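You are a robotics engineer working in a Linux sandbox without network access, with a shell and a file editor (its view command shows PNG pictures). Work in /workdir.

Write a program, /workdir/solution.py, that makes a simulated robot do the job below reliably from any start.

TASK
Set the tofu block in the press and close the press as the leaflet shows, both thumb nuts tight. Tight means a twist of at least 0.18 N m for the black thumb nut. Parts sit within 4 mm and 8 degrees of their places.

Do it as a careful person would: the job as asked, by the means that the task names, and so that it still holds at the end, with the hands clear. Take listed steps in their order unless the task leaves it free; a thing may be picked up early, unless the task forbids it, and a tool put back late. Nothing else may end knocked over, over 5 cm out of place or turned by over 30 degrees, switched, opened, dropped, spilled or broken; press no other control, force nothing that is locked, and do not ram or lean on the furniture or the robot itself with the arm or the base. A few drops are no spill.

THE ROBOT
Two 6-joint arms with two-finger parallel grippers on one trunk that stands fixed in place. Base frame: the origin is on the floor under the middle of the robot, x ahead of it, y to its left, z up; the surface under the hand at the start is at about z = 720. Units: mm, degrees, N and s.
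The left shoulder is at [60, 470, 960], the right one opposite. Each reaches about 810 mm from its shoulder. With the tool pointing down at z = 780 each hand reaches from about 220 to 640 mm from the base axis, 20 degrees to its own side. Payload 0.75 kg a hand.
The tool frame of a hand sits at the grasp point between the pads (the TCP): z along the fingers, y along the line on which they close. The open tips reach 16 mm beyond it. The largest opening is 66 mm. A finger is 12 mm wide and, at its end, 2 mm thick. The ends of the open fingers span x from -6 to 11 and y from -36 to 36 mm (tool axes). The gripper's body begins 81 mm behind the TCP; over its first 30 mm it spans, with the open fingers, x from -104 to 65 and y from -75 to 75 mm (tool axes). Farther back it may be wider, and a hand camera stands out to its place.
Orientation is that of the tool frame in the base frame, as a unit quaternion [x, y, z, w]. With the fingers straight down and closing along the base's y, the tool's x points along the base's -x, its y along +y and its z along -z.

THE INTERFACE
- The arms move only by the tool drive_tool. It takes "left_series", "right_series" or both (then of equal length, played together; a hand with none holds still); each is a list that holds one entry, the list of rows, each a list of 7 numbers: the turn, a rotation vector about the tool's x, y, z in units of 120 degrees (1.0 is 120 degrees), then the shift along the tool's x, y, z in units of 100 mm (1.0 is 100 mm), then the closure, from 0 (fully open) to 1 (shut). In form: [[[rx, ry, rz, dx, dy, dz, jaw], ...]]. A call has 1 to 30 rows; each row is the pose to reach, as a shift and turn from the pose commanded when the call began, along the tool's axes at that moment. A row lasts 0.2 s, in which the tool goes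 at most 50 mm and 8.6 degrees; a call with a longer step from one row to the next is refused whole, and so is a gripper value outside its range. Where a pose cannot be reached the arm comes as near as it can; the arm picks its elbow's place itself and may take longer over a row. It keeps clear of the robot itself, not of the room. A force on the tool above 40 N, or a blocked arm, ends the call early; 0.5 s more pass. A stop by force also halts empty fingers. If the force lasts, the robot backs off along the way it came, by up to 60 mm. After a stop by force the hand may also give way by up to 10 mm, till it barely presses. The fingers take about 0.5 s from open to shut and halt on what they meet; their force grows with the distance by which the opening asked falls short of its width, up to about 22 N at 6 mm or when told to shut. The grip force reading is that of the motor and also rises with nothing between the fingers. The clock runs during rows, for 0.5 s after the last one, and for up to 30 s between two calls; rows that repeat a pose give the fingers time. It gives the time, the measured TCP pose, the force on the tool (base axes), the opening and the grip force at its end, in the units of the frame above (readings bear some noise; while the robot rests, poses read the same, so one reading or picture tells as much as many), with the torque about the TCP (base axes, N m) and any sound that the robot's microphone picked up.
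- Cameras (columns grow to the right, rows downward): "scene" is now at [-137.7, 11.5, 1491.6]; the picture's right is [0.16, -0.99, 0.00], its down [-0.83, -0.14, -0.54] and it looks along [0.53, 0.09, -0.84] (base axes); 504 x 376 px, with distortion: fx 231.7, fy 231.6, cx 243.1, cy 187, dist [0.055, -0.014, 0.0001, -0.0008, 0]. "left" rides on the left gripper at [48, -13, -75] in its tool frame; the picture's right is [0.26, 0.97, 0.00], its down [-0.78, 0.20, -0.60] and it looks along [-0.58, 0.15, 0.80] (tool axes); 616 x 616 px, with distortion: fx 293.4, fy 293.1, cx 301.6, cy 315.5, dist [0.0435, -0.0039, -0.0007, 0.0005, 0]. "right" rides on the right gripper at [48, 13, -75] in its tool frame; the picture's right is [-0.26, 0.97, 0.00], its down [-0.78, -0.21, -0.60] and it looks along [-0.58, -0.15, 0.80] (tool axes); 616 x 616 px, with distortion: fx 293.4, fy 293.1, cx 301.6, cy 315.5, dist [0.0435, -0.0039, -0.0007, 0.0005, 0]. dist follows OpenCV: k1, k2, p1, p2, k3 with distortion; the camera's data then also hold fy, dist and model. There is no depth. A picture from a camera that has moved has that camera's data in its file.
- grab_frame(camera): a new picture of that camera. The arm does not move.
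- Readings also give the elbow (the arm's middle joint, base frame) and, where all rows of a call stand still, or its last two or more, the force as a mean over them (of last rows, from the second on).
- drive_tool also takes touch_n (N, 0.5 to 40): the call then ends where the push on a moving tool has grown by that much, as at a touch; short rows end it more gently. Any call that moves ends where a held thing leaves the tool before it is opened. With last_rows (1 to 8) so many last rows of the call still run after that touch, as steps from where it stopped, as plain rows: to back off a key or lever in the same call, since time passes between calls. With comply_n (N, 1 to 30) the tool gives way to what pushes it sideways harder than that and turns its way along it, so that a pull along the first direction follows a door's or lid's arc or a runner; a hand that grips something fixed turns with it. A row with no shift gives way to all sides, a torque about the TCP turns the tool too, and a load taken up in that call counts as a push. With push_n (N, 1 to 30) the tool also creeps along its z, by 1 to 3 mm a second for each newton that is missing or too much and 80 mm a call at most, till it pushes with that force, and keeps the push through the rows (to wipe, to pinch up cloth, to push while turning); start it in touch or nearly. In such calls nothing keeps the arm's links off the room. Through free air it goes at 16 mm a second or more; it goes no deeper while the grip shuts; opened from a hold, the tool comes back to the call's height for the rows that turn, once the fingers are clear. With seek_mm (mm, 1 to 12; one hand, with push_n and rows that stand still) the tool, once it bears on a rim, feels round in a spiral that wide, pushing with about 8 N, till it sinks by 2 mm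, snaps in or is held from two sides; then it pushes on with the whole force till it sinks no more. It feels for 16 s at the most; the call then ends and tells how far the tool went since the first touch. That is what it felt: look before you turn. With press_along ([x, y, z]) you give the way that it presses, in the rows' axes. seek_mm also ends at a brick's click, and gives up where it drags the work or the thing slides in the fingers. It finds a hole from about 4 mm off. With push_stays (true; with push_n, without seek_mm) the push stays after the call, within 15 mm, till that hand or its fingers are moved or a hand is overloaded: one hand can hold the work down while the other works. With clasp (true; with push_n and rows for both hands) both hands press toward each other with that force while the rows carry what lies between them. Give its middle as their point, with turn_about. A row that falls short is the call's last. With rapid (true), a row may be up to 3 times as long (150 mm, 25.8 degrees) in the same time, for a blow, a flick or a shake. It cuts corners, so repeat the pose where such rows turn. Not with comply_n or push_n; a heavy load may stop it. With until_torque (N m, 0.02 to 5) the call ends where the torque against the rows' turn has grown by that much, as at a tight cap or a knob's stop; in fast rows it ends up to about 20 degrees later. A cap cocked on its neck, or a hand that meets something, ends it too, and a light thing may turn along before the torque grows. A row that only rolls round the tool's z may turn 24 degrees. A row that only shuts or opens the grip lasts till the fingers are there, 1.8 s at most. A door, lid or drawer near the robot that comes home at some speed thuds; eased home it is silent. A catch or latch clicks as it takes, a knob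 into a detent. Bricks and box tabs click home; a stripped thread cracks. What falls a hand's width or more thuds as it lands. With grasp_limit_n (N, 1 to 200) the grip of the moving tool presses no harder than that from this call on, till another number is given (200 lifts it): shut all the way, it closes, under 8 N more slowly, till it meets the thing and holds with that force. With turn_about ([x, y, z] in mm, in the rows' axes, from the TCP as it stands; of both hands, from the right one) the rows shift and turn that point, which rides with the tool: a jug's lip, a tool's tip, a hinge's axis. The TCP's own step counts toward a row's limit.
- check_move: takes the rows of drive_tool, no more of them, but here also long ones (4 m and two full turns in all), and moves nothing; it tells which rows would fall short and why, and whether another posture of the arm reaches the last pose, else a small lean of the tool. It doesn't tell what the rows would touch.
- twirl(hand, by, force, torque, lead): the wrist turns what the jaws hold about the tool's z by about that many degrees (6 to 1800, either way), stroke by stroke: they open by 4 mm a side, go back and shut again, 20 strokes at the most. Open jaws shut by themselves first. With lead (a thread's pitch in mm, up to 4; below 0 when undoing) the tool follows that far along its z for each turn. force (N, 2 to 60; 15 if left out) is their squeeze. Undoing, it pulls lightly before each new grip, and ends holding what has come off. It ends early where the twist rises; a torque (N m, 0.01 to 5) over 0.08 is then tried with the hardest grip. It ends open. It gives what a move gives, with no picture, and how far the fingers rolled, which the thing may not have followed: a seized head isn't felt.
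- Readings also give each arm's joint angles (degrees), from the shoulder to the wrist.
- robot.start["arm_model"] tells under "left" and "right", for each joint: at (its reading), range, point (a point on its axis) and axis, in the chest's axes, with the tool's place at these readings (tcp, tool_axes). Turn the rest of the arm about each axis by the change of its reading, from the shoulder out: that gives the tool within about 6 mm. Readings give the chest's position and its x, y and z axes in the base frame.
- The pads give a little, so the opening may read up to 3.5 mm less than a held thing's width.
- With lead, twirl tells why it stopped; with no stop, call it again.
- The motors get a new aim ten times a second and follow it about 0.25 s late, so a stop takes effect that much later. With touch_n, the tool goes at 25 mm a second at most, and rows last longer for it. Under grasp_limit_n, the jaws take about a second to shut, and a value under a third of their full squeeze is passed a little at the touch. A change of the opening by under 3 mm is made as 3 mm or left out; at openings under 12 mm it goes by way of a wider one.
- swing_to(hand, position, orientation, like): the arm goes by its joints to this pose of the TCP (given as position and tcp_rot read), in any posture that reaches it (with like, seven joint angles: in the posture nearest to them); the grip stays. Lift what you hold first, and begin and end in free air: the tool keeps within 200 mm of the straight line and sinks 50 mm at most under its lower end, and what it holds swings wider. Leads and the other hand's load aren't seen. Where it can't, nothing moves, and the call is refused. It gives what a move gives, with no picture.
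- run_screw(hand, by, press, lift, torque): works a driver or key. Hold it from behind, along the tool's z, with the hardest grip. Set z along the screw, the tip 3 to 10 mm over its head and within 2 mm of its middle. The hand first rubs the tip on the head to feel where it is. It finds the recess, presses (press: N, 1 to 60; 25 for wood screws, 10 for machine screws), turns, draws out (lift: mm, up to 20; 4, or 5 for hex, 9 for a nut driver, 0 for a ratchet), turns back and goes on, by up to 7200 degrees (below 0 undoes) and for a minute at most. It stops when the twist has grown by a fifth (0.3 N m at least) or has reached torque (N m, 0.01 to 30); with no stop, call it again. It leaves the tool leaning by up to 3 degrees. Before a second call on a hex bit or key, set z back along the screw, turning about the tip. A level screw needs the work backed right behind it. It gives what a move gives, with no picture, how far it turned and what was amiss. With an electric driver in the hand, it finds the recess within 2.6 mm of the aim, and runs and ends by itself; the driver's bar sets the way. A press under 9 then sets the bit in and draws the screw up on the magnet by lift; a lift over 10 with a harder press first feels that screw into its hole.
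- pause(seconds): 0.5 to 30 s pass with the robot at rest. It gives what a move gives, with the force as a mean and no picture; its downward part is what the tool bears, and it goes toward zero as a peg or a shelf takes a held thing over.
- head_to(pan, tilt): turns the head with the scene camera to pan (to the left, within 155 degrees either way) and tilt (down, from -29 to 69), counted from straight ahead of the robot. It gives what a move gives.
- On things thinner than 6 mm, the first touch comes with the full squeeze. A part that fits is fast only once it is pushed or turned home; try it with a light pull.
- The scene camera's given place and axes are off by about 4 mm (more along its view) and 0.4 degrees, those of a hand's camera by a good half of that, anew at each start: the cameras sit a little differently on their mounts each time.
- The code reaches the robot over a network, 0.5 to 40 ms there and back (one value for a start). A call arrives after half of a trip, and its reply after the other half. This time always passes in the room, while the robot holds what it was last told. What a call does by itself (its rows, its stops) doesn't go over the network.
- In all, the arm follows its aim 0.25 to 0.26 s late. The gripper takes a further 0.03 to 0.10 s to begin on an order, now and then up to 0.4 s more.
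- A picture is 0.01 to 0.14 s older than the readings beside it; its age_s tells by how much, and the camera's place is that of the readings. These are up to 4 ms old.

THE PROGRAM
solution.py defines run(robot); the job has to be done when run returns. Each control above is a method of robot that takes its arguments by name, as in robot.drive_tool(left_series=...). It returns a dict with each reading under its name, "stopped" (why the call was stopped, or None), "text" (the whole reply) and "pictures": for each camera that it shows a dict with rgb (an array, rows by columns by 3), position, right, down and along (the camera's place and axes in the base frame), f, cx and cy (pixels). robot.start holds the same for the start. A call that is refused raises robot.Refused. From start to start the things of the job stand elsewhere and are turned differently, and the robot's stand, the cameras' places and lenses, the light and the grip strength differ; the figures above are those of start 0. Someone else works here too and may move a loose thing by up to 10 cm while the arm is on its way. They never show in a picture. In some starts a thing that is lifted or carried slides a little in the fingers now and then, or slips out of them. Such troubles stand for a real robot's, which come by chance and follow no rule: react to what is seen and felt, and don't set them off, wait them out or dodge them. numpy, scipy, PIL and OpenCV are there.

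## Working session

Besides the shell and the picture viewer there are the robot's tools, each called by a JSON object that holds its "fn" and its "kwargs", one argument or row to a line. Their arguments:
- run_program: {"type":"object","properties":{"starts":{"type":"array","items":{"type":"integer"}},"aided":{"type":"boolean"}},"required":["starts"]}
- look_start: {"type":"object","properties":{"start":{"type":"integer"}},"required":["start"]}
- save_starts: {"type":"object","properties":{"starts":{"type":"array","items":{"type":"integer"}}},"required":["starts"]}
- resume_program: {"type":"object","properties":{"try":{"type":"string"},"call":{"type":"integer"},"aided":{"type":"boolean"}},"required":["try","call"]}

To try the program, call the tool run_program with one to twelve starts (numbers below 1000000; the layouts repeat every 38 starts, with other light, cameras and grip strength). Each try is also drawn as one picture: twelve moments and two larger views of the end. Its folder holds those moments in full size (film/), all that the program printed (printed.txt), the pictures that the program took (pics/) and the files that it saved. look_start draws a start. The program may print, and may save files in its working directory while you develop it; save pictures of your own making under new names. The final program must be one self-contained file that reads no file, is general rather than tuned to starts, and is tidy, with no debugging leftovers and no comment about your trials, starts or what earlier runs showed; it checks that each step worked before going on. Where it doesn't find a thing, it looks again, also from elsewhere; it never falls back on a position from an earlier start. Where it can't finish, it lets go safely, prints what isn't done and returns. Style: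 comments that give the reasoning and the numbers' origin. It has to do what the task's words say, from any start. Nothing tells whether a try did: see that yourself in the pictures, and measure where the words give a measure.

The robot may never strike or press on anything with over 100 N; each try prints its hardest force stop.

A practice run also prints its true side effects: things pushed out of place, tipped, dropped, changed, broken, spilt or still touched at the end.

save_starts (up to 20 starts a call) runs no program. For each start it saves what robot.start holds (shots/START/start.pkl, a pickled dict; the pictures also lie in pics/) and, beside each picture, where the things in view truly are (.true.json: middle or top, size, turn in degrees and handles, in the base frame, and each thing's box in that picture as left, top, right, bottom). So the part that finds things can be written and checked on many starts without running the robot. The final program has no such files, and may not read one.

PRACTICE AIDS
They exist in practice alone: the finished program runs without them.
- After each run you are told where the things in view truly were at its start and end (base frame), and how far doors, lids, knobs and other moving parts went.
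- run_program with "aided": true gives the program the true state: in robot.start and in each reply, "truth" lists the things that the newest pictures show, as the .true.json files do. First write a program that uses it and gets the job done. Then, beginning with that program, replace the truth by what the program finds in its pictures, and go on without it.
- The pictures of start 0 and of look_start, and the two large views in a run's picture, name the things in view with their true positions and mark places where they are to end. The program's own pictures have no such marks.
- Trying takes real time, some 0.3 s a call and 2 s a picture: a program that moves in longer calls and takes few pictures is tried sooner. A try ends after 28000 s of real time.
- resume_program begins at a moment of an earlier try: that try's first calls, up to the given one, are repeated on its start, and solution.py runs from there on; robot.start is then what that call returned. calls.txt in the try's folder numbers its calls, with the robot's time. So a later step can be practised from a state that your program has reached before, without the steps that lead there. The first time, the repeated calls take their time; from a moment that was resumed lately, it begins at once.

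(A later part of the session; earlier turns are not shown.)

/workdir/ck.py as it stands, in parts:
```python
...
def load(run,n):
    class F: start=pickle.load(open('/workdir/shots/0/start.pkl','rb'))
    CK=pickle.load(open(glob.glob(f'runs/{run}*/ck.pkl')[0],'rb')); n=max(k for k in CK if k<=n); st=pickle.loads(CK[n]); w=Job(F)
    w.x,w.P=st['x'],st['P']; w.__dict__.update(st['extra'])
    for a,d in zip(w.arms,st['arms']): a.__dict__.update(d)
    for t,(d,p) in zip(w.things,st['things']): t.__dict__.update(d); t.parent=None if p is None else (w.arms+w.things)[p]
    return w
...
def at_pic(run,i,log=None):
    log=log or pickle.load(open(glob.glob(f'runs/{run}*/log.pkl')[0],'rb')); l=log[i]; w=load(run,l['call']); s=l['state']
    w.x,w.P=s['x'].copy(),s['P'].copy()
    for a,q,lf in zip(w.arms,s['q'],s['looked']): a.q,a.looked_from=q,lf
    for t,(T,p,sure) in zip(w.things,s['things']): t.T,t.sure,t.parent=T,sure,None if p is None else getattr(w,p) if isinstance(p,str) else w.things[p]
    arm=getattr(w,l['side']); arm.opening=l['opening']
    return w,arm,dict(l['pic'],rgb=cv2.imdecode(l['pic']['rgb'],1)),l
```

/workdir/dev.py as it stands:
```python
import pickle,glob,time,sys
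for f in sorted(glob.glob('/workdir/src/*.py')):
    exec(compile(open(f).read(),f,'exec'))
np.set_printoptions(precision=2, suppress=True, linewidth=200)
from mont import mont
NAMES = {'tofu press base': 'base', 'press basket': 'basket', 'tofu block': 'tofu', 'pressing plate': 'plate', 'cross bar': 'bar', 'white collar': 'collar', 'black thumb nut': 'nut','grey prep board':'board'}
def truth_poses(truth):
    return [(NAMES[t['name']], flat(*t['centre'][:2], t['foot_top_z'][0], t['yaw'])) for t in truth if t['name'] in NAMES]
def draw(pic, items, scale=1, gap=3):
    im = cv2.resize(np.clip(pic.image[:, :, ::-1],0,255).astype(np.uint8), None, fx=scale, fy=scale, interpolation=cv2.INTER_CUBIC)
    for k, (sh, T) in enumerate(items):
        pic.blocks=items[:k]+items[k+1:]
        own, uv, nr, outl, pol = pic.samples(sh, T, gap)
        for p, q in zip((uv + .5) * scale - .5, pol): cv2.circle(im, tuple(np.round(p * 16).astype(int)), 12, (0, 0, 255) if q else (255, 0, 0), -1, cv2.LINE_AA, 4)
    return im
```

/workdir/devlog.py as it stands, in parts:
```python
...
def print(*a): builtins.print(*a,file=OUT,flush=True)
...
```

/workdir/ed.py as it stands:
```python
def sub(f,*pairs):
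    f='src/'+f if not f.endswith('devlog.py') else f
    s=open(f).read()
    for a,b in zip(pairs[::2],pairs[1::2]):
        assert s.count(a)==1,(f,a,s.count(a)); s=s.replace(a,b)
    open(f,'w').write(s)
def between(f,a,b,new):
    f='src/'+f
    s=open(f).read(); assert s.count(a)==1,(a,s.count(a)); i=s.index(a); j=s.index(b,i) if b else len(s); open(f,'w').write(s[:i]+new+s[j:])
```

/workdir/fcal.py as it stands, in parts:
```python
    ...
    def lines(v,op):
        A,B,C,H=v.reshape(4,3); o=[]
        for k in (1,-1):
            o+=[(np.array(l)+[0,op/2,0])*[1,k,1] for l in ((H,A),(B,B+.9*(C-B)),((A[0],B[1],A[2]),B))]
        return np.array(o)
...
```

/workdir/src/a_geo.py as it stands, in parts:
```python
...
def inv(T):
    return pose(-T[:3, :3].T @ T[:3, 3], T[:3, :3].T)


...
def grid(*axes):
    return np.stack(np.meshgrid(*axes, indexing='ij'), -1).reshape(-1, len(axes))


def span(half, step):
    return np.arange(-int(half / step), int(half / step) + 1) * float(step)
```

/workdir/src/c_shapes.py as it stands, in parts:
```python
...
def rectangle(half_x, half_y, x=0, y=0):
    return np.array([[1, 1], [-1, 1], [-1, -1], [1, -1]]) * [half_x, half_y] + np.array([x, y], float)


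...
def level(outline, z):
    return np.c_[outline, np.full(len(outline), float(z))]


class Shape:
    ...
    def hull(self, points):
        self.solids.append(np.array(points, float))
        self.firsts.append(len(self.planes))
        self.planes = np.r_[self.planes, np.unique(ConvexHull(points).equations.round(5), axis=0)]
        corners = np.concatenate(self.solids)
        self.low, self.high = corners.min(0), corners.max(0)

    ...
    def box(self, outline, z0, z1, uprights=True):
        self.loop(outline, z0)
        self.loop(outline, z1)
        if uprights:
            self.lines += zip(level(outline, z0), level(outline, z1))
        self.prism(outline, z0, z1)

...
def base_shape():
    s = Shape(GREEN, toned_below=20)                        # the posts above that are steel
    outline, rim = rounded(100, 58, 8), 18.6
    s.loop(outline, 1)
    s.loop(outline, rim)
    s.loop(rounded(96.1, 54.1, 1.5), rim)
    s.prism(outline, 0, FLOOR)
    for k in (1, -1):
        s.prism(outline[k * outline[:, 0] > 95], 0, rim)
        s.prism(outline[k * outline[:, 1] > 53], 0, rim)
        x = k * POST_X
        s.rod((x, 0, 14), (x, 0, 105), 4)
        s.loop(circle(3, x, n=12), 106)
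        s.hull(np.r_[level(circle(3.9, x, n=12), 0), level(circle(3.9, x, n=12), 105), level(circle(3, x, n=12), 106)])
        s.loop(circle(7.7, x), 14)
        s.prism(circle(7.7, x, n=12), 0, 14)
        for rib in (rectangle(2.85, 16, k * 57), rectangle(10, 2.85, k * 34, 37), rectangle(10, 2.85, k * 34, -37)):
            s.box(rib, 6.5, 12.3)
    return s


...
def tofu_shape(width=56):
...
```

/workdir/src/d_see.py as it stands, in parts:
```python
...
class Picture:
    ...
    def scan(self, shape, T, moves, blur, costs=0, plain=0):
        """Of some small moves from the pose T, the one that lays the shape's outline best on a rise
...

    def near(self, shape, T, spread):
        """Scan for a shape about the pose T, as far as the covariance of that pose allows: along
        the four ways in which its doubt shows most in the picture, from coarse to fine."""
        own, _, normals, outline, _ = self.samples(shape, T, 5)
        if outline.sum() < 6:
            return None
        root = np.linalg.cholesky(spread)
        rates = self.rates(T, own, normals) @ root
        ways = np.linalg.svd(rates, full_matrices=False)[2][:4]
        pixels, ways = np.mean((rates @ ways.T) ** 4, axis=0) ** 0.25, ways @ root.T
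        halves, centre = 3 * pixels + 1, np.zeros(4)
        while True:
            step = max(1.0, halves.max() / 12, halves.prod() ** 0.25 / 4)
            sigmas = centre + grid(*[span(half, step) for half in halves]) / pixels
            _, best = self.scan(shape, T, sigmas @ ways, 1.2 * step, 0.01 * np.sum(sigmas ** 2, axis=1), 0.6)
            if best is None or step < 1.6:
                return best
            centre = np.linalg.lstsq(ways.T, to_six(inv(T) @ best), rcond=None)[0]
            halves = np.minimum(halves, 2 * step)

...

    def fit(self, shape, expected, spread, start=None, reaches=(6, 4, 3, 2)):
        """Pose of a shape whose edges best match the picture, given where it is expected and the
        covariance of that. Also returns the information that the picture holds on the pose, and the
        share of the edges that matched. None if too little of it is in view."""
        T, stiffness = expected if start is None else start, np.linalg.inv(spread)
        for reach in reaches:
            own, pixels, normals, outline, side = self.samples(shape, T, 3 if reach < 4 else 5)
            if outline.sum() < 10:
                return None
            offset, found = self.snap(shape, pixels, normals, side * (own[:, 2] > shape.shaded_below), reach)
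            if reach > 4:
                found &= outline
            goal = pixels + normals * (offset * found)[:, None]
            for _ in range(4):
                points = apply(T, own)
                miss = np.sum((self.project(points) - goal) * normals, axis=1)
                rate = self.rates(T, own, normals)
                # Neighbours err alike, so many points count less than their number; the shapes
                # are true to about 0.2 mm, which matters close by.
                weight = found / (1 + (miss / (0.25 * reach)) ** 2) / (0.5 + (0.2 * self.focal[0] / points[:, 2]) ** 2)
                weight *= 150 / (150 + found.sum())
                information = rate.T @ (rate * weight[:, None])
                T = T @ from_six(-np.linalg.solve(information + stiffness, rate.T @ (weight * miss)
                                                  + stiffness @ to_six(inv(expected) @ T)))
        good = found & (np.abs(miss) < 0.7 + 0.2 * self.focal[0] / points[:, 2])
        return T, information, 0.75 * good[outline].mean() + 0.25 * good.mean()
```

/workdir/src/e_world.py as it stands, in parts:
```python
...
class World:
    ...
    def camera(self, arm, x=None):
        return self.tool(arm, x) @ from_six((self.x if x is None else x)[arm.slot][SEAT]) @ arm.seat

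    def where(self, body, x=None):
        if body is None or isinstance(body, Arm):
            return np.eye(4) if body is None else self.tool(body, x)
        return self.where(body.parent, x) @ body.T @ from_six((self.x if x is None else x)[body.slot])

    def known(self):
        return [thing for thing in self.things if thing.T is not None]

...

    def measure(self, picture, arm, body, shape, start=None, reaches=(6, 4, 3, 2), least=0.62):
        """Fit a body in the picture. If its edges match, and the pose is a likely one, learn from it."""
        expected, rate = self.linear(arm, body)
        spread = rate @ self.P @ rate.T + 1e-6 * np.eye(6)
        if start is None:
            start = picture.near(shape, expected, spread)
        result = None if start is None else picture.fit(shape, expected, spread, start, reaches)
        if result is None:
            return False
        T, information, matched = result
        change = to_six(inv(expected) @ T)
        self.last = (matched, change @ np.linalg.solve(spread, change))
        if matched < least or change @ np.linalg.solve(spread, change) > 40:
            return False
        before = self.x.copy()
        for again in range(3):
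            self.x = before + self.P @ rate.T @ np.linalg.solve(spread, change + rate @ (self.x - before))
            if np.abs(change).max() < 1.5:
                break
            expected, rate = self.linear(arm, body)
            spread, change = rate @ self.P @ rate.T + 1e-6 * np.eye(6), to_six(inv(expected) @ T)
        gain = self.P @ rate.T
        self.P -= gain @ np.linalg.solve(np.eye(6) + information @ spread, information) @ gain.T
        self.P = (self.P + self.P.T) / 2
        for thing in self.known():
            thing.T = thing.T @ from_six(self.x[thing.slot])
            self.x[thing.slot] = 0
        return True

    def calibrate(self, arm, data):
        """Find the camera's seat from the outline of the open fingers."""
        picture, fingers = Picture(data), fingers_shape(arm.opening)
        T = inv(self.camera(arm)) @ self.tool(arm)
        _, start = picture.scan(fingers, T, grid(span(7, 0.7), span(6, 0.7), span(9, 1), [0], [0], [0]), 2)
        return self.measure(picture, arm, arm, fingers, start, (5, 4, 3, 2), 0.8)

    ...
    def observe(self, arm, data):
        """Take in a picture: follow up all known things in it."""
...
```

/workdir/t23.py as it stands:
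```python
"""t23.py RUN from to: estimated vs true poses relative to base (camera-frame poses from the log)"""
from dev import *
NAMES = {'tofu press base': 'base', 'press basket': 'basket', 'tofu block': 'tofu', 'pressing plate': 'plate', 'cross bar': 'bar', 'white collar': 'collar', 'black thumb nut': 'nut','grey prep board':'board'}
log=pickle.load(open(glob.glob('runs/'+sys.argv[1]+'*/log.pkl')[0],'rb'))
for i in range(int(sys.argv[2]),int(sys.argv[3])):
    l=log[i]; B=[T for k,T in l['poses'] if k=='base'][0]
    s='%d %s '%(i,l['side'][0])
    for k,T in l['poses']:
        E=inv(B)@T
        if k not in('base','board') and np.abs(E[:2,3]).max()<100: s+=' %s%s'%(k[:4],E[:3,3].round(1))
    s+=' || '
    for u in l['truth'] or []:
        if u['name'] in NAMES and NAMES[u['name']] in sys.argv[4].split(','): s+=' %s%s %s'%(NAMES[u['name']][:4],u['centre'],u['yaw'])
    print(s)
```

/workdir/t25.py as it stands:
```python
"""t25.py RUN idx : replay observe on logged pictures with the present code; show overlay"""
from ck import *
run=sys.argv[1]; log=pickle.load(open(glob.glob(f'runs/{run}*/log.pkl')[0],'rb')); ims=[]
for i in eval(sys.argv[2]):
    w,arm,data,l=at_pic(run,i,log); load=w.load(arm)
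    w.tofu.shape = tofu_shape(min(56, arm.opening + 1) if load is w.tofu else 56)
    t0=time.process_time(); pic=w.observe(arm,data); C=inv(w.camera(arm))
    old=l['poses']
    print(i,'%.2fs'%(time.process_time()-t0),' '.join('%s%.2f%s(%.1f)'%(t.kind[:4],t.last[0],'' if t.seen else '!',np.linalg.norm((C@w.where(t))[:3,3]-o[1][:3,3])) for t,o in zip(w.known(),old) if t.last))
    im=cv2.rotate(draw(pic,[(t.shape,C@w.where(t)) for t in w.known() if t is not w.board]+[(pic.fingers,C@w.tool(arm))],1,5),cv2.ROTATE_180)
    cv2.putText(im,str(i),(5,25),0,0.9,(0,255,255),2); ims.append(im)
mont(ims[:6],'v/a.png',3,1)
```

View /workdir/v/a.png

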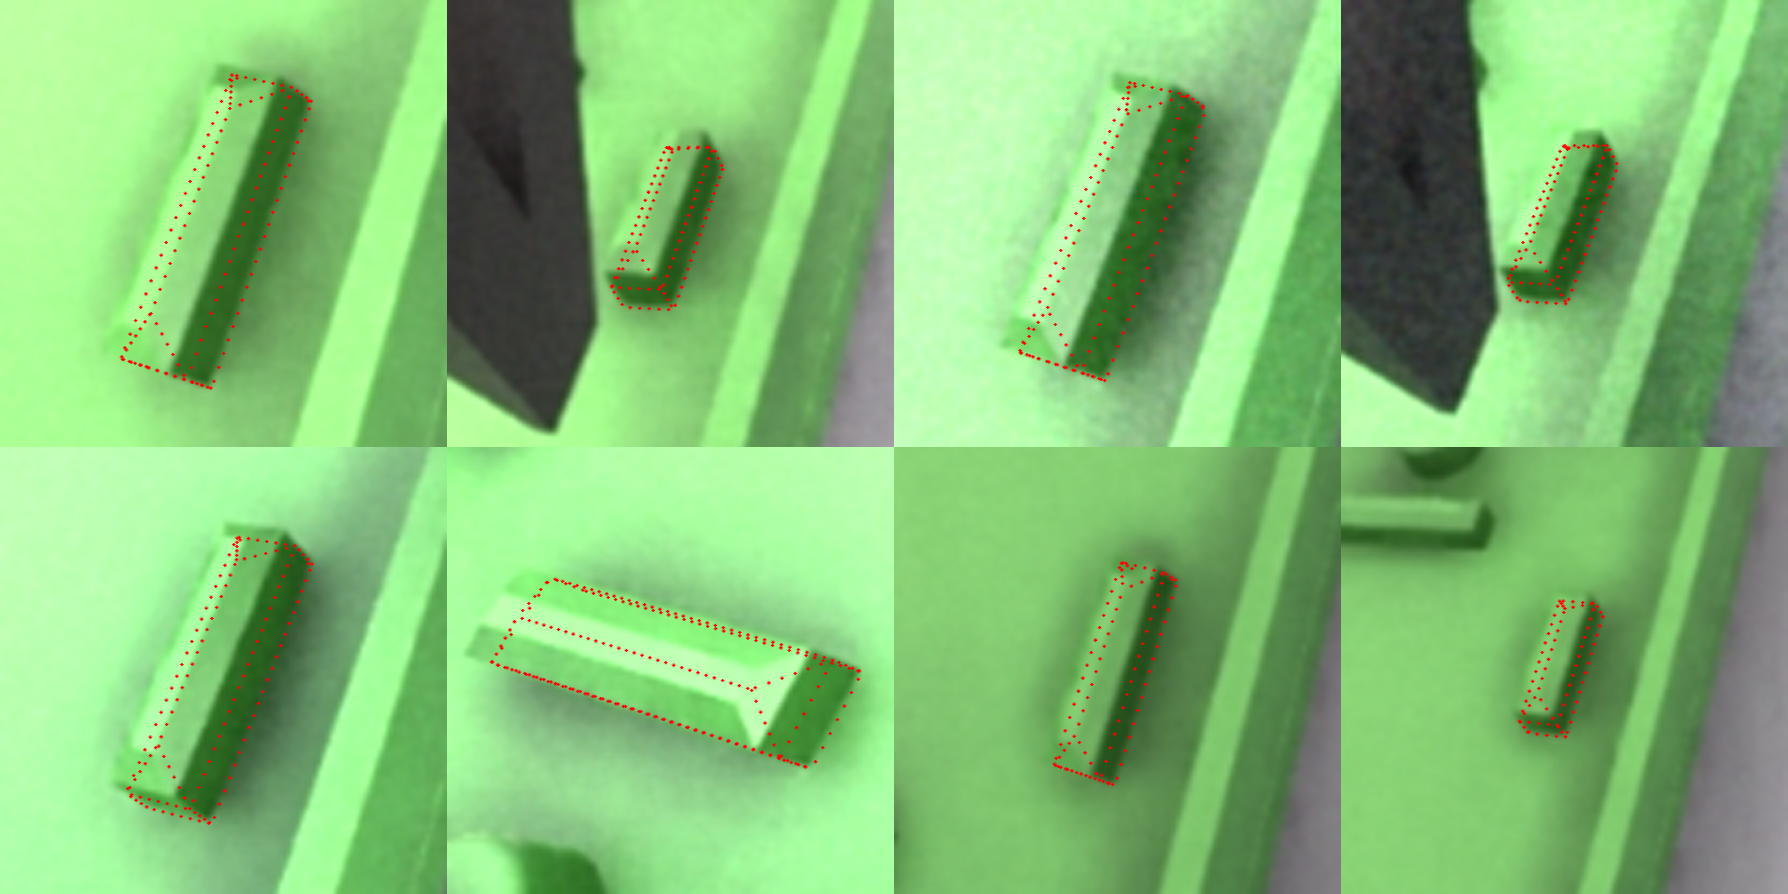

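```bash
cd /workdir && export OMP_NUM_THREADS=1 OPENBLAS_NUM_THREADS=1 && cat > /tmp/e2.py <<'EOF'
from ed import *
sub('c_shapes.py','''        for rib in (rectangle(2.85, 16, k * 57), rectangle(10, 2.85, k * 34, 37), rectangle(10, 2.85, k * 34, -37)):
            s.box(rib, 6.5, 12.3)
''','''        for a, b, *middle in ((2.9, 16, k * 57, 0), (10, 2.9, k * 34, 37), (10, 2.9, k * 34, -37)):       # the chamfered ribs
            s.box(rectangle(a, b, *middle), 6.5, 12.8)
            s.hull(np.r_[level(rectangle(a, b, *middle), 12.8), level(rectangle(a - 2, b - 2, *middle), 14.8)])
''')
sub('d_see.py','''    def near(self, shape, T, spread):''','''    def near(self, shape, T, spread, plain):''',
'''0.01 * np.sum(sigmas ** 2, axis=1), 0.6)''','''0.01 * np.sum(sigmas ** 2, axis=1), plain)''')
s=open('src/d_see.py').read()
s+='''
    def match(self, shape, expected, spread):
        """The best of the fits from several starts. Long edges match wherever a thing lies along
        them, so each fit is also tried from where a fine scan along the thing's length leads."""
        fits, shifts = [], span(min(3 * np.sqrt(spread[0, 0]) + 1, 12), 0.4)
        for plain in (0.6, 0):
            start = self.near(shape, expected, spread, plain)
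            first = start is not None and self.fit(shape, expected, spread, start)
            if first:
                _, slid = self.scan(shape, first[0], grid(shifts, [0], [0], [0], [0], [0]), 1, plain=1)
                moved = slid is not None and np.linalg.norm((slid - first[0])[:3, 3]) > 0.9
                fits += filter(None, [first, moved and self.fit(shape, expected, spread, slid, (3, 2))])
            if any(matched > 0.9 for *_, matched in fits):
                break
        return max(fits, key=lambda fit: fit[2], default=None)
'''
open('src/d_see.py','w').write(s)
sub('e_world.py','''        if start is None:
            start = picture.near(shape, expected, spread)
        result = None if start is None else picture.fit(shape, expected, spread, start, reaches)
''','''        result = picture.match(shape, expected, spread) if start is None else picture.fit(shape, expected, spread, start, (5, 4, 3, 2))
''','start=None, reaches=(6, 4, 3, 2), least=0.62','start=None, least=0.62','start, (5, 4, 3, 2), 0.8)','start, 0.8)')
sub('d_see.py','def fit(self, shape, expected, spread, start=None, reaches=(6, 4, 3, 2)):','def fit(self, shape, expected, spread, T, reaches=(6, 4, 3, 2)):',
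'''        """Pose of a shape whose edges best match the picture, given where it is expected and the
        covariance of that.''','''        """Pose of a shape near T whose edges best match the picture, given where it is expected and the
        covariance of that.''',
'T, stiffness = expected if start is None else start, np.linalg.inv(spread)','stiffness = np.linalg.inv(spread)')
EOF
python3 /tmp/e2.py; python3 t25.py 028_start0 "[12]"; python3 t25.py 028_start11 "[24,25,26,30,31,32]"
cat > t27.py <<'EOF'
"""t27.py RUN... : replay observe on all logged pictures; list changes against the log"""
from ck import *
import re
for run in sys.argv[1:]:
    d=glob.glob(f'runs/{run}')[0]; log=pickle.load(open(d+'/log.pkl','rb')); lines={int(m.group(1)):l for l in open(d+'/out.txt') for m in [re.match(r'  pic(\d+)',l)] if m}
    tot=0; 
    for i in range(len(log)):
        w,arm,data,l=at_pic(run,i,log); load=w.load(arm)
        w.tofu.shape = tofu_shape(min(56, arm.opening + 1) if load is w.tofu else 56)
        t0=time.process_time(); pic=w.observe(arm,data); C=inv(w.camera(arm)); tot+=time.process_time()-t0
        old=re.findall(r' ([a-z]{3,4})(\d\.\d\d)(!?)',lines[i].split('|')[0])
        new=[(t,np.linalg.norm((C@w.where(t))[:3,3]-o[1][:3,3])) for t,o in zip(w.known(),l['poses']) if t.last]
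        a=sorted(k for k,v,e in old if not e and k!='boar'); b=sorted(t.kind[:4] for t,_ in new if t.seen and t.kind!='board')
        if a!=b or any(x>1 and t.seen and t.kind!='board' for t,x in new):
            print(run,i,'OLD',' '.join(k+v+e for k,v,e in old),'\n       NEW',' '.join('%s%.2f%s(%.1f)'%(t.kind[:4],t.last[0],'' if t.seen else '!',x) for t,x in new),flush=True)
    print(run,'cpu',tot,len(log))
EOF
(python3 t27.py 028_start3 028_start13 > /tmp/r1.txt &  python3 t27.py 028_start7 028_start26 > /tmp/r2.txt; wait); cat /tmp/r1.txt /tmp/r2.txt | cut -c1-190
```

```text
12 2.03s base0.98(3.5) boar0.68(0.2) bar0.99(0.1) plat1.00(0.2) nut0.82(0.1) nut0.90(0.2) coll0.89(0.1)
24 0.88s base0.93(0.0) boar0.70(0.0) bar0.98(0.0) coll0.87(0.0)
25 0.64s base0.99(0.0) boar0.75(0.0) bar0.99(0.0)
26 1.94s base0.97(0.5) boar0.48!(0.3) bar0.98(0.2) nut0.89(0.3) coll0.93(0.3)
30 0.75s base0.99(0.2) boar0.71(0.2) bask0.98(0.0)
31 0.81s base0.98(1.7) boar0.76(1.8) bask0.99(0.0)
32 0.81s base0.98(1.8) boar0.80(1.3) bask0.96(0.0)
028_start3 18 OLD base0.61! boar1.00 coll0.98 
       NEW base0.71(0.6) boar1.00(0.6) coll0.98(0.0)
028_start3 22 OLD base0.61! boar0.77 bar0.99 plat1.00 tofu1.00 coll0.99 
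       NEW base0.67(0.7) boar0.67(0.1) bar0.99(0.1) plat1.00(0.1) tofu1.00(0.1) coll0.96(0.0)
028_start3 23 OLD base0.76 boar0.56! bar0.99 nut0.91 
       NEW base0.93(1.7) boar0.57!(0.7) bar1.00(0.7) nut0.90(0.7)
028_start3 24 OLD base0.77 boar0.74 bar0.98 
       NEW base0.91(1.2) boar0.72(0.7) bar0.98(0.7)
028_start3 25 OLD base0.91 boar0.65 bar0.93 nut0.90 nut0.91 
       NEW base0.95(1.7) boar0.64(0.1) bar0.95(0.1) nut0.93(0.2) nut0.90(0.2)
028_start3 46 OLD base0.85 boar0.75 bar1.00 plat0.87 bask0.95 nut0.90 
       NEW base0.93(1.3) boar0.75(0.2) bar0.98(0.2) plat0.88(0.1) bask0.95(0.1) nut0.90(0.2)
028_start3 47 OLD base0.78 boar0.57! bar0.99 plat0.81 bask0.95 nut0.97 nut0.96 
       NEW base0.99(1.1) boar0.57!(0.2) bar0.98(0.2) plat0.86(0.8) bask0.93(0.1) nut0.97(0.1) nut0.96(0.2)
028_start3 55 OLD base0.99 boar0.80 bar0.94 plat0.55! bask0.99 nut0.96 nut0.91 coll0.90 
       NEW base0.99(0.1) boar0.80(0.1) bar0.94(0.0) plat0.87(0.8) bask0.96(0.2) nut0.96(0.1) nut0.91(0.0) coll0.90(0.2)
028_start3 60 OLD base0.98 boar0.67 bar0.92 plat0.64 bask0.96 nut0.93 nut0.95 coll0.94 
       NEW base0.98(0.0) boar0.68(0.0) bar0.92(0.0) plat0.61!(0.2) bask0.96(0.0) nut0.93(0.0) nut0.95(0.0) coll0.94(0.0)
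028_start3 67 OLD base0.93 boar0.84 bar0.59! plat0.61! bask0.97 coll0.90 
       NEW base0.94(0.0) boar0.86(0.0) bar0.61!(0.0) plat0.68(0.1) bask0.94(0.0) coll0.89(0.0)
028_start3 71 OLD base0.94 boar0.64 bar0.61! plat0.86 bask0.98 coll0.99 coll1.00 
       NEW base0.93(0.0) boar0.64(0.0) bar0.62(0.1) plat0.94(0.3) bask0.98(0.0) coll0.99(0.0) coll1.00(0.0)
028_start3 76 OLD base0.99 boar0.82 bar0.89 plat0.58! bask0.90 nut0.74 nut0.76 coll0.97 
       NEW base0.99(0.0) boar0.82(0.0) bar0.89(0.0) plat0.67(0.3) bask0.91(0.0) nut0.74(0.0) nut0.84(0.1) coll0.97(0.0)
028_start3 81 OLD base0.99 boar0.92 nut0.60! 
       NEW base0.99(0.0) boar0.92(0.0) nut0.62(1.1)
028_start3 86 OLD base0.98 boar0.75 bar0.86 plat0.72 bask0.95 nut0.74 nut0.91 coll0.96 
       NEW base0.98(0.0) boar0.75(0.0) bar0.86(0.0) plat0.74(0.1) bask0.94(0.0) nut0.72!(0.4) nut0.91(0.0) coll0.96(0.0)
028_start3 cpu 124.55025692800002 119
028_start13 0 OLD base0.75 boar0.77 bar0.66! plat1.00 bask0.44! nut0.92 nut0.76 coll0.89 
       NEW base0.75(4.8) boar0.80(5.1) bar0.68!(2.9) plat1.00(0.5) bask0.76(7.7) nut0.86(7.0) nut0.77(1.2) coll0.91(1.0)
028_start13 11 OLD base0.98 boar0.65 plat0.97 bask0.84 
       NEW base0.97(1.2) boar0.67(1.8) plat0.97!(2.8) bask0.83(0.0)
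028_start13 14 OLD base0.94 boar0.60! plat0.98 bask0.62! 
       NEW base0.98(3.9) boar0.22!(3.7) plat0.97(3.2) bask0.63(1.2)
028_start13 22 OLD base0.94 boar0.54! bar0.78 plat0.74 tofu0.50! nut0.74 
       NEW base0.92(2.3) boar0.45!(1.9) bar0.81(2.0) plat0.98(2.1) tofu0.50!(0.0) nut0.87(1.9)
028_start13 23 OLD base0.93 boar0.47! bar0.82 tofu0.86 bask0.47! nut0.79 
       NEW base0.95(2.6) boar0.24!(2.3) bar0.88(2.3) tofu0.87(0.0) bask0.94(2.8) nut0.89(2.3)
028_start13 24 OLD base0.89 boar0.28! bar0.90 tofu0.90 bask0.97 nut0.88 
       NEW base0.88(1.0) boar0.27!(0.2) bar0.90(0.2) tofu0.90(0.0) bask0.97(0.2) nut0.87(0.2)
028_start13 26 OLD base0.99 boar0.38! bar0.92 plat1.00 tofu0.86 bask0.97 nut0.90 nut0.82 coll0.77 
       NEW base0.88(0.1) boar0.39!(0.3) bar0.91(0.3) plat0.85(0.4) tofu0.84(1.8) bask0.89(0.0) nut0.94(0.3) nut0.85(0.3) coll0.77(0.3)
028_start13 32 OLD base0.93 boar0.56! plat0.72 bask0.49! nut0.84 
       NEW base0.96(2.5) boar0.61!(0.5) plat0.79(0.7) bask0.98(2.7) nut0.83(0.4)
028_start13 33 OLD base0.93 boar0.41! bar0.84 plat0.93 bask0.50! nut0.88 nut0.93 coll0.75 
       NEW base0.97(3.1) boar0.42!(0.8) bar0.83(0.8) plat0.92(0.2) bask0.98(3.8) nut0.91(0.9) nut0.93(0.8) coll0.72(0.8)
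028_start13 34 OLD base0.90 boar0.43! bar0.93 plat0.86 bask0.53! nut0.89 nut0.89 coll0.74 
       NEW base0.97(3.4) boar0.28!(3.1) bar0.80(3.1) plat0.64(3.1) tofu0.99(2.8) bask0.98(4.3) nut0.30!(3.2) nut0.19!(3.1) coll0.30!(3.2)
028_start13 35 OLD base0.92 boar0.46! bar0.86 plat0.88 bask0.54! nut0.87 
       NEW base0.99(3.3) boar0.52!(3.3) bar0.72(3.4) plat0.49!(2.9) tofu0.95(3.0) bask0.97(4.1) nut0.14!(3.4)
028_start13 36 OLD base0.94 boar0.40! plat0.89 bask0.14! nut0.84 
       NEW base0.79(1.5) boar0.48!(1.3) plat0.92(0.0) bask0.96(3.8) nut0.92(1.3)
028_start13 37 OLD base0.94 boar0.49! plat0.61! nut0.91 
       NEW base0.96(3.5) boar0.58!(3.4) plat0.81(0.4) nut0.41!(3.8)
028_start13 39 OLD base0.94 boar0.42! bar0.89 plat0.78 bask0.51! nut0.93 nut0.93 coll0.84 
       NEW base0.99(3.6) boar0.51!(3.6) bar0.71(3.8) plat0.96(1.4) bask0.98(4.6) nut0.23!(3.8) nut0.06!(3.7) coll0.40!(3.9)
028_start13 43 OLD base1.00 bar0.90 plat0.53! bask1.00 nut0.81 
       NEW base1.00(0.1) bar0.90(0.0) plat0.87(0.5) bask1.00(0.0) nut0.81(0.0)
028_start13 44 OLD base1.00 bar0.80 plat0.55! bask1.00 nut0.83 
       NEW base1.00(0.0) boar0.47!(0.0) bar0.80(0.0) plat0.79(0.4) bask1.00(0.0) nut0.83(0.0)
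028_start13 48 OLD base0.87 boar0.25! bar0.95 plat0.74 bask0.96 nut0.89 
       NEW base0.44!(3.1) boar1.00(3.1) bar0.96(0.3) plat0.38!(3.0) bask0.73!(3.1) nut0.30!(2.7)
028_start13 52 OLD base0.98 boar0.59! bar0.99 plat0.54! bask0.95 coll0.82 coll0.74 
       NEW base0.98(0.1) boar0.60!(0.1) bar0.99(0.1) plat0.69(0.4) bask0.95(0.1) coll0.82(0.1) coll0.74(0.0)
028_start13 63 OLD base1.00 boar0.70 bar0.58! plat0.46! bask0.99 coll0.99 
       NEW base1.00(0.0) boar0.69(0.1) bar0.60!(0.1) plat0.66(0.1) bask0.99(0.0) coll0.99(0.0)
028_start13 73 OLD base0.85 boar0.41! nut0.81 
       NEW base0.85(1.6) boar0.52!(1.2) nut0.85(0.0)
028_start13 79 OLD base0.98 boar1.00 bar0.95 plat0.67 bask0.90 nut0.65 coll1.00 
       NEW base0.98(0.1) boar0.98(0.1) bar0.95(0.1) plat0.73(1.2) bask0.90(0.1) nut0.74(0.1) coll1.00(0.1)
028_start13 93 OLD base0.99 boar0.99 bar0.96 plat0.70 bask0.93 nut0.73 coll0.96 
       NEW base0.98(0.1) boar0.98(0.2) bar0.96(0.1) plat0.76(1.3) bask0.92(0.1) nut0.79(0.0) coll0.96(0.1)
028_start13 96 OLD base0.98 boar0.96 bar0.98 plat0.62 bask0.96 nut0.88 coll0.99 
       NEW base0.98(0.2) boar0.96(0.3) bar0.98(0.1) plat0.89(2.1) bask0.96(0.2) nut0.88(0.0) coll1.00(0.2)
028_start13 98 OLD base0.99 boar0.98 bar0.86 plat0.59! bask0.97 nut0.87 coll1.00 
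       NEW base0.99(0.1) boar0.97(0.1) bar0.87(0.0) plat0.85(1.7) bask0.95(0.1) nut0.87(0.0) coll1.00(0.1)
028_start13 99 OLD base0.98 boar0.95 bar0.88 plat0.63 bask0.96 nut0.87 coll1.00 
       NEW base0.98(0.1) boar0.96(0.1) bar0.88(0.1) plat0.87(1.0) bask0.95(0.0) nut0.88(0.0)
028_start13 104 OLD base0.99 boar1.00 bar0.72 plat0.62! bask0.95 nut0.86 
       NEW base0.99(0.0) boar1.00(0.1) bar0.72(0.0) plat1.00(1.3) bask0.95(0.0) nut0.86(0.0)
028_start13 109 OLD base0.98 boar1.00 bar0.90 plat0.56! bask0.85 nut0.72 
       NEW base0.98(0.1) boar1.00(0.2) bar0.90(0.1) plat0.84(2.3) bask0.86(0.2) nut0.72(0.1)
028_start13 114 OLD base0.98 boar0.99 bar0.95 plat0.85 bask0.91 nut0.79 
       NEW base0.98(0.2) boar0.99(0.2) bar0.95(0.1) plat0.84(6.4) bask0.89(0.1) nut0.79(0.0)
028_start13 cpu 133.33360779300025 116
028_start7 0 OLD base0.70! boar0.68! plat0.96 tofu0.97 bask0.89 nut0.90 
       NEW base0.74(1.3) boar0.68!(0.3) plat0.96(0.0) tofu0.97(0.2) bask0.90(0.3) nut0.90(0.3)
028_start7 5 OLD base0.61! boar0.82 bar0.92 plat0.92 tofu0.87 bask0.59! nut0.82 coll0.76 
       NEW base0.62(1.1) boar0.72(0.8) bar0.92(1.2) plat0.92(0.2) tofu0.87(0.2) bask0.62(0.9) nut0.77(1.3) coll0.66(0.6) coll0.76(1.3)
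028_start7 12 OLD base0.61! boar0.80 bar0.98 bask0.49! coll0.97 
       NEW base0.63(0.3) boar0.84(0.4) bar0.98(0.4) bask0.48!(0.3) coll0.97(0.0)
028_start7 13 OLD base0.88 bar0.86 coll0.95 
       NEW base0.74(2.8) bar1.00(0.4) coll0.95(0.0)
028_start7 18 OLD base0.96 bar0.99 nut0.67 coll0.62! 
       NEW base0.94(0.3) boar0.50!(0.3) bar0.98(0.3) nut0.68(0.3) coll0.66(0.3)
028_start7 27 OLD base0.97 boar0.51! plat0.26! tofu0.96 bask0.86 nut0.91 
       NEW base0.98(0.1) boar0.51!(0.0) plat0.26!(0.0) tofu0.96(0.0) nut0.85(0.0)
028_start7 40 OLD base0.99 boar0.63 bar1.00 plat0.72 bask0.96 coll0.89 
       NEW base0.96(0.1) boar0.66(0.0) bar1.00(0.0) plat0.75(1.0) bask0.97(0.0) coll0.89(0.0)
028_start7 42 OLD base0.95 boar0.90 bar0.99 plat0.54! bask0.84 coll0.79 
       NEW base0.96(0.1) boar0.91(0.1) bar0.99(0.0) plat0.67(1.0) bask0.85(0.1) coll0.79(0.0)
028_start7 45 OLD base0.97 boar0.93 bar0.99 plat0.69 bask0.91 coll0.77 
       NEW base0.97(0.1) boar0.93(0.1) bar0.99(0.0) plat0.73(1.6) bask0.91(0.0) coll0.77(0.0)
028_start7 48 OLD base1.00 bar0.99 plat0.60! bask0.99 nut0.80 coll0.95 
       NEW base1.00(0.1) boar0.29!(0.0) bar0.99(0.0) plat0.62(0.3) bask0.99(0.0) nut0.80(0.1) coll0.95(0.1)
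028_start7 49 OLD base0.99 bar0.90 plat0.76 bask0.98 nut0.97 coll0.91 coll0.73 
       NEW base0.99(0.0) boar0.39!(0.0) bar0.90(0.0) plat0.26!(0.2) bask0.98(0.0) nut0.97(0.1) coll0.91(0.0) coll0.73(0.1)
028_start7 68 OLD base0.96 boar0.65 bar0.98 plat0.62! bask0.98 coll0.99 
       NEW base0.95(0.1) boar0.66(0.1) bar0.98(0.1) plat0.69(0.3) bask0.98(0.1) coll0.99(0.0)
028_start7 72 OLD base0.96 boar0.96 bar0.72 plat0.62! bask0.84 nut0.72 coll0.98 
       NEW base0.96(0.1) boar0.96(0.1) bar0.73(0.1) plat0.65(0.4) bask0.85(0.1) nut0.77(0.0) coll0.98(0.1)
028_start7 82 OLD base0.88 boar0.93 bar0.90 plat0.85 bask0.83 nut0.80 coll0.89 
       NEW base0.28!(1.6) boar0.93(0.6) bar0.95(0.9) plat0.92(1.1) bask0.89(0.6) nut0.80(0.2) coll0.86(0.7)
028_start7 90 OLD base0.98 boar0.99 bar0.98 plat0.74 bask0.88 nut0.79 
       NEW base0.98(0.0) boar0.99(0.0) bar0.98(0.0) plat0.77(1.5) bask0.88(0.0) nut0.81(0.0)
028_start7 94 OLD base0.99 boar0.96 bar0.98 bask0.86 nut0.88 coll1.00 
       NEW base0.99(0.0) boar0.97(0.0) bar0.98(0.0) bask0.86(0.0) nut0.87(0.0)
028_start7 102 OLD base0.99 boar0.98 bar0.98 plat1.00 bask0.96 nut0.79 
       NEW base0.99(0.1) boar0.99(0.2) bar0.98(0.1) plat0.88(2.1) bask0.96(0.1) nut0.77(0.1)
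028_start7 cpu 107.459722168 109
028_start26 0 OLD base0.86 boar0.46! bar0.97 plat0.92 bask0.96 nut0.92 nut0.88 coll1.00 coll0.86 
       NEW base0.91(8.4) boar0.66!(5.7) bar0.96(3.7) plat0.97(3.1) bask1.00(7.1) nut0.91(3.7) nut0.90(7.5) coll0.96(3.8) coll0.89(5.3)
028_start26 30 OLD boar0.63 plat0.99 tofu0.98 bask0.99 coll0.97 
       NEW base0.86(0.4) boar0.65(0.4) plat0.99(0.1) tofu0.98(0.1) bask0.99(0.0) coll0.97(0.1)
028_start26 50 OLD boar0.79 bar0.99 nut0.80 coll0.65 
       NEW boar0.75(1.3) bar0.99(1.4) nut0.82(1.0) coll0.64(0.3)
028_start26 62 OLD base0.93 boar0.84 bar0.95 plat0.64 bask0.99 nut0.88 coll0.44! 
       NEW base0.94(0.0) boar0.84(0.0) bar0.95(0.0) plat0.61!(1.1) bask0.99(0.0) nut0.88(0.0) coll0.43!(0.0)
028_start26 70 OLD base0.91 boar0.47! bar0.99 plat0.55! bask0.98 nut0.81 coll0.74 
       NEW base0.91(0.1) boar0.47!(0.0) bar0.99(0.1) plat0.79(1.8) bask0.98(0.1) nut0.82(0.1) coll0.75(0.0)
028_start26 71 OLD base0.91 boar0.48! bar1.00 plat0.55! bask0.98 nut0.84 coll0.83 
       NEW base0.90(0.1) boar0.48!(0.1) bar1.00(0.1) plat0.73(1.8) bask0.99(0.0) nut0.84(0.0) coll0.83(0.0)
028_start26 72 OLD base0.90 boar0.44! bar1.00 plat0.70 bask0.99 nut0.83 coll0.89 
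       NEW base0.90(0.1) boar0.45!(0.0) bar0.99(0.0) plat0.85(1.1) bask0.98(0.0) nut0.83(0.0) coll0.89(0.0)
028_start26 83 OLD base0.98 boar0.75 bar0.23! bask0.82 nut0.67 nut0.91 
       NEW base0.98(0.1) boar0.75(0.1) bar0.19!(0.2) bask0.90(1.6) nut0.68(0.1) nut0.93(0.0)
028_start26 96 OLD base0.99 boar0.81 bar0.99 plat0.61! bask0.96 nut0.89 coll0.98 
       NEW base0.99(0.0) boar0.81(0.0) bar0.99(0.0) plat0.62(0.1) bask0.97(0.0) nut0.89(0.0) coll0.98(0.0)
028_start26 111 OLD base0.97 boar0.76 bar0.92 plat0.82 bask0.99 nut0.92 coll1.00 
       NEW base0.98(0.1) boar0.76(0.1) bar0.95(0.1) plat0.83(1.1) bask0.99(0.1) nut0.92(0.0) coll1.00(0.1)
028_start26 117 OLD base0.99 boar0.77 bar0.98 plat0.42! bask0.95 nut0.92 
       NEW base0.99(0.0) boar0.77(0.0) bar0.99(0.0) plat0.77(1.2) bask0.95(0.0) nut0.92(0.0)
028_start26 118 OLD base0.98 boar0.77 bar0.99 plat0.49! bask0.98 nut0.94 
       NEW base0.98(0.0) boar0.77(0.0) bar0.97(0.0) plat0.82(1.1) bask0.98(0.0) nut0.94(0.0)
028_start26 120 OLD base0.98 boar0.75 bar0.62! plat0.67 bask0.99 nut0.94 coll0.99 
       NEW base0.98(0.0) boar0.75(0.0) bar0.62(0.4) plat0.69(0.0) bask0.99(0.0) nut0.94(0.0) coll0.99(0.0)
028_start26 121 OLD base0.97 boar0.75 bar0.98 plat0.73 bask0.99 nut0.91 coll1.00 
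       NEW base0.97(0.1) boar0.75(0.0) bar0.98(0.0) plat0.75(1.4) bask0.99(0.0) nut0.89(0.0) coll1.00(0.1)
028_start26 122 OLD base0.98 boar0.74 bar0.99 plat0.74 bask1.00 nut0.90 coll0.99 
       NEW base0.98(0.1) boar0.74(0.0) bar0.99(0.0) plat0.74(1.4) bask1.00(0.0) nut0.90(0.0) coll0.99(0.0)
028_start26 124 OLD base0.98 boar0.74 bar0.96 plat0.72 bask0.99 nut0.94 coll1.00 
       NEW base0.98(0.1) boar0.74(0.0) bar0.96(0.0) plat0.75(1.4) bask0.99(0.0) nut0.94(0.0) coll1.00(0.0)
028_start26 127 OLD base0.97 boar0.75 bar0.98 plat0.75 bask0.99 nut0.91 coll1.00 
       NEW base0.98(0.1) boar0.75(0.0) bar0.98(0.0) plat0.78(1.5) bask1.00(0.0) nut0.91(0.0) coll1.00(0.0)
028_start26 128 OLD base0.97 boar0.73 bar0.98 plat0.74 bask1.00 nut0.91 coll1.00 
       NEW base0.97(0.1) boar0.73(0.0) bar0.98(0.0) plat0.74(1.4) bask1.00(0.0) nut0.91(0.0) coll1.00(0.0)
028_start26 129 OLD base0.97 boar0.75 bar0.98 plat0.76 bask1.00 nut0.93 
       NEW base0.97(0.1) boar0.75(0.0) bar0.98(0.0) plat0.79(1.2) bask1.00(0.0) nut0.92(0.0)
028_start26 cpu 132.16432801400018 132
```

```bash
cd /workdir && export OMP_NUM_THREADS=1 OPENBLAS_NUM_THREADS=1 && sed -n 1,44p runs/028_start13/out.txt | cut -c1-200; python3 t23.py 028_start13 0 24 base | cut -c1-160;  python3 show.py 028_start13 3 1.0 "[9,10,11,12,13,14]" 1
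```

```text
-- call 0 t 0
  pic0 [11] l z965 base0.75 boar0.77 bar0.66! plat1.00 bask0.44! nut0.92 nut0.76 coll0.89
  pic1 [13] l z968 base0.94 boar0.47! tofu1.00 bask0.92
  pic2 [15] l z979 base0.95 boar0.87 plat0.51! tofu0.78 bask0.97
  pic3 [20] r z1003 base0.76 boar0.38! bar1.00 plat0.95 tofu0.85 bask0.82 nut0.96 nut0.93 coll0.80
  pic4 [22] r z1000 base0.83 boar0.29! bar0.97 plat0.87 tofu0.97 bask0.60! nut0.86 nut0.67 coll0.84 coll0.88
  pic5 [24] r z961 base0.97 boar0.52! bar0.82 plat0.88 nut0.90 nut0.72 coll0.89
  pic6 [26] r z967 base1.00 boar0.81 bar0.93 nut0.88
  pic7 [28] r z980 boar0.92 bar0.98! nut0.23! coll0.22! coll0.19!
-- call 28 t 47.0
== install basket left 2 [-34.  32.  43. 180.  -0.   0.]
  pic8 [31] l z863 base0.94 boar0.15! bask0.97
  pic9 [34] l z802 boar1.00 bask0.95
   sink [ 0.21 -0.08] 1.7
   gripped 2.1 21.9
  pic10 [38] l z800 base1.00 bask0.72 | held [-34.2  31.5  41.4 179.8   0.1   0.9] rel [228.4 -40.3  29.5  28.    0.5] true [228. -41.  29.  28.]
  pic11 [40] l z814 base0.98 boar0.65 plat0.97 bask0.84 | held [-34.1  31.5  41.4 179.5   0.4   1. ] rel [-0.6 -0.2 43.  -0.2  0. ] true [-1. -1. 41.  0.]
  pic12 [42] l z792 base0.93 boar0.34! plat0.75 bask0.97 | held [-34.1  31.5  41.4 179.5   0.4   0.9] rel [-1.1 -0.8 21.9  0.1  0. ] true [-1. -1. 19.  0.]
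   sink [1.31 5.75] 6.2
  pic13 [44] l z781 base0.95 boar0.61! bask0.40! | held [-34.1  31.5  41.4 179.5   0.4   0.9] rel [-2.2  0.3 10.7 -0.4  0. ] true [-1.  0. 10.  0.]
  pic14 [46] l z793 base0.94 boar0.60! plat0.98 bask0.62! | held [ -34.2   30.7   41.1 -176.2    0.1   -0.7] rel [ 1.3  0.2 23.2 -0.4  0. ] true [ 2.  1. 16.  0.]
   sink [1.31 4.3 ] 6.8
  pic15 [48] l z780 base0.95 boar0.62! bask0.98 | held [ -34.    31.4   41.2 -179.7   -0.7    0.2] rel [-0.5  0.3  9.9  0.   0.7] true [0. 1. 8. 0.]
  pic16 [50] l z792 base0.95 boar0.66 plat1.00 bask0.99 | held [ -34.    31.4   41.4 -180.    -0.6   -0.2] rel [-1.5  2.2 20.9  0.1  0.3] true [ 0.  2. 19.  0.]
   sink [1.43 3.44] 6.3
  pic17 [52] l z779 base0.94 boar0.64 bask0.98 | held [ -34.    31.4   41.1 -179.7   -0.2    0.6] rel [-1.1 -1.   9.5  0.   0.5] true [ 0. -1.  8.  0.]
  pic18 [56] l z833 base0.93 boar0.25! bar0.87 plat0.98 bask0.98 nut0.94 nut0.93 coll0.21! coll0.71
-- call 56 t 82.9
== seated basket [-0.1 -0.6 -0.4 -0.3  0.1  0.5]
-- call 56 t 82.9
== install tofu left 22 [  2.   0.  31.   0. 180.   0.]
  pic19 [59] l z854 boar0.65 tofu1.00
  pic20 [61] l z791 boar0.42! tofu0.97
   sink [ 0.47 -0.32] 1.1
   gripped 46.4 6.8
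  pic21 [65] l z787 boar0.36! tofu0.89 | held [   2.3   -0.4   30.    -0.1 -178.8   -2.7] rel [234.8 136.1  28.  -42.1   2.1] true [236. 137.  28. -42.]
  pic22 [68] l z839 base0.94 boar0.54! bar0.78 plat0.74 tofu0.50! nut0.74 | held [   2.3   -0.4   29.9   -0.1 -178.8   -2.7] rel [-0.9  0.8 79.9  0.6  0.6] true [ 2.  0. 76.  0.]
  pic23 [70] l z823 base0.93 boar0.47! bar0.82 tofu0.86 bask0.47! nut0.79 | held [   2.3   -0.6   34.3    0.2 -179.8   -5.1] rel [ 0.1 -0.5 59.2 -0.4  0.5] true [ 3. -1. 60. -1.]
   sink [ 1.02 -2.16] -1.5
  pic24 [72] l z804 base0.89 boar0.28! bar0.90 tofu0.90 bask0.97 nut0.88 | held [   2.1   -0.6   34.3    0.3 -179.8   -5.2] rel [ 1.6  1.1 41.1 -0.1  0. ] true [ 3.  0. 42.  0.]
   sink [0.32 0.93] 4.9
  pic25 [74] l z774 base0.97 boar0.18! bar0.90 tofu0.94 bask0.99 nut0.86 | held [   1.    -0.5   34.3    0.3 -179.5   -4.8] rel [-0.1 -0.2 10.7  0.   0. ] true [ 1.  0. 12.  0.]
  pic26 [78] l z836 base0.99 boar0.38! bar0.92 plat1.00 tofu0.86 bask0.97 nut0.90 nut0.82 coll0.77
-- call 78 t 120.7
0 l  ||  base[437.0, 120.0, 782.0] -90.0
1 l  ||  base[437.0, 120.0, 782.0] -90.0
2 l  ||  base[437.0, 120.0, 782.0] -90.0
3 r  ||  base[437.0, 120.0, 782.0] -90.0
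4 r  ||  base[437.0, 120.0, 782.0] -90.0
5 r  ||  base[437.0, 120.0, 782.0] -90.0
6 r  ||  base[437.0, 120.0, 782.0] -90.0
7 r  ||  base[437.0, 120.0, 782.0] -90.0
8 l  ||  base[437.0, 120.0, 782.0] -90.0
9 l  ||  base[437.0, 120.0, 782.0] -90.0
10 l  ||  base[437.0, 120.0, 782.0] -90.0
11 l  bask[-0.6 -0.2 43. ] ||  base[437.0, 120.0, 782.0] -90.0
12 l  bask[-1.1 -0.8 21.9] ||  base[437.0, 120.0, 782.0] -90.0
13 l  bask[-2.2  0.3 10.7] ||  base[437.0, 120.0, 782.0] -90.0
14 l  bask[ 1.3  0.2 23.2] ||  base[437.0, 120.0, 782.0] -90.0
15 l  bask[-0.5  0.3  9.9] ||  base[437.0, 120.0, 782.0] -90.0
16 l  bask[-1.5  2.2 20.9] ||  base[437.0, 120.0, 782.0] -90.0
17 l  bask[-1.1 -1.   9.5] ||  base[437.0, 120.0, 782.0] -90.0
18 l  bask[-0.1 -0.6  6.6] ||  base[437.0, 120.0, 782.0] -90.0
19 l  bask[-0.1 -0.6  6.6] ||  base[437.0, 120.0, 782.0] -90.0
20 l  bask[-0.1 -0.6  6.6] ||  base[437.0, 120.0, 782.0] -90.0
21 l  bask[-0.1 -0.6  6.6] ||  base[437.0, 120.0, 782.0] -90.0
22 l  tofu[-0.9  0.8 79.9] bask[-0.1 -0.6  6.6] ||  base[437.0, 120.0, 782.0] -90.0
23 l  tofu[ 0.1 -0.5 59.2] bask[-0.1 -0.6  6.6] ||  base[437.0, 120.0, 782.0] -90.0
```

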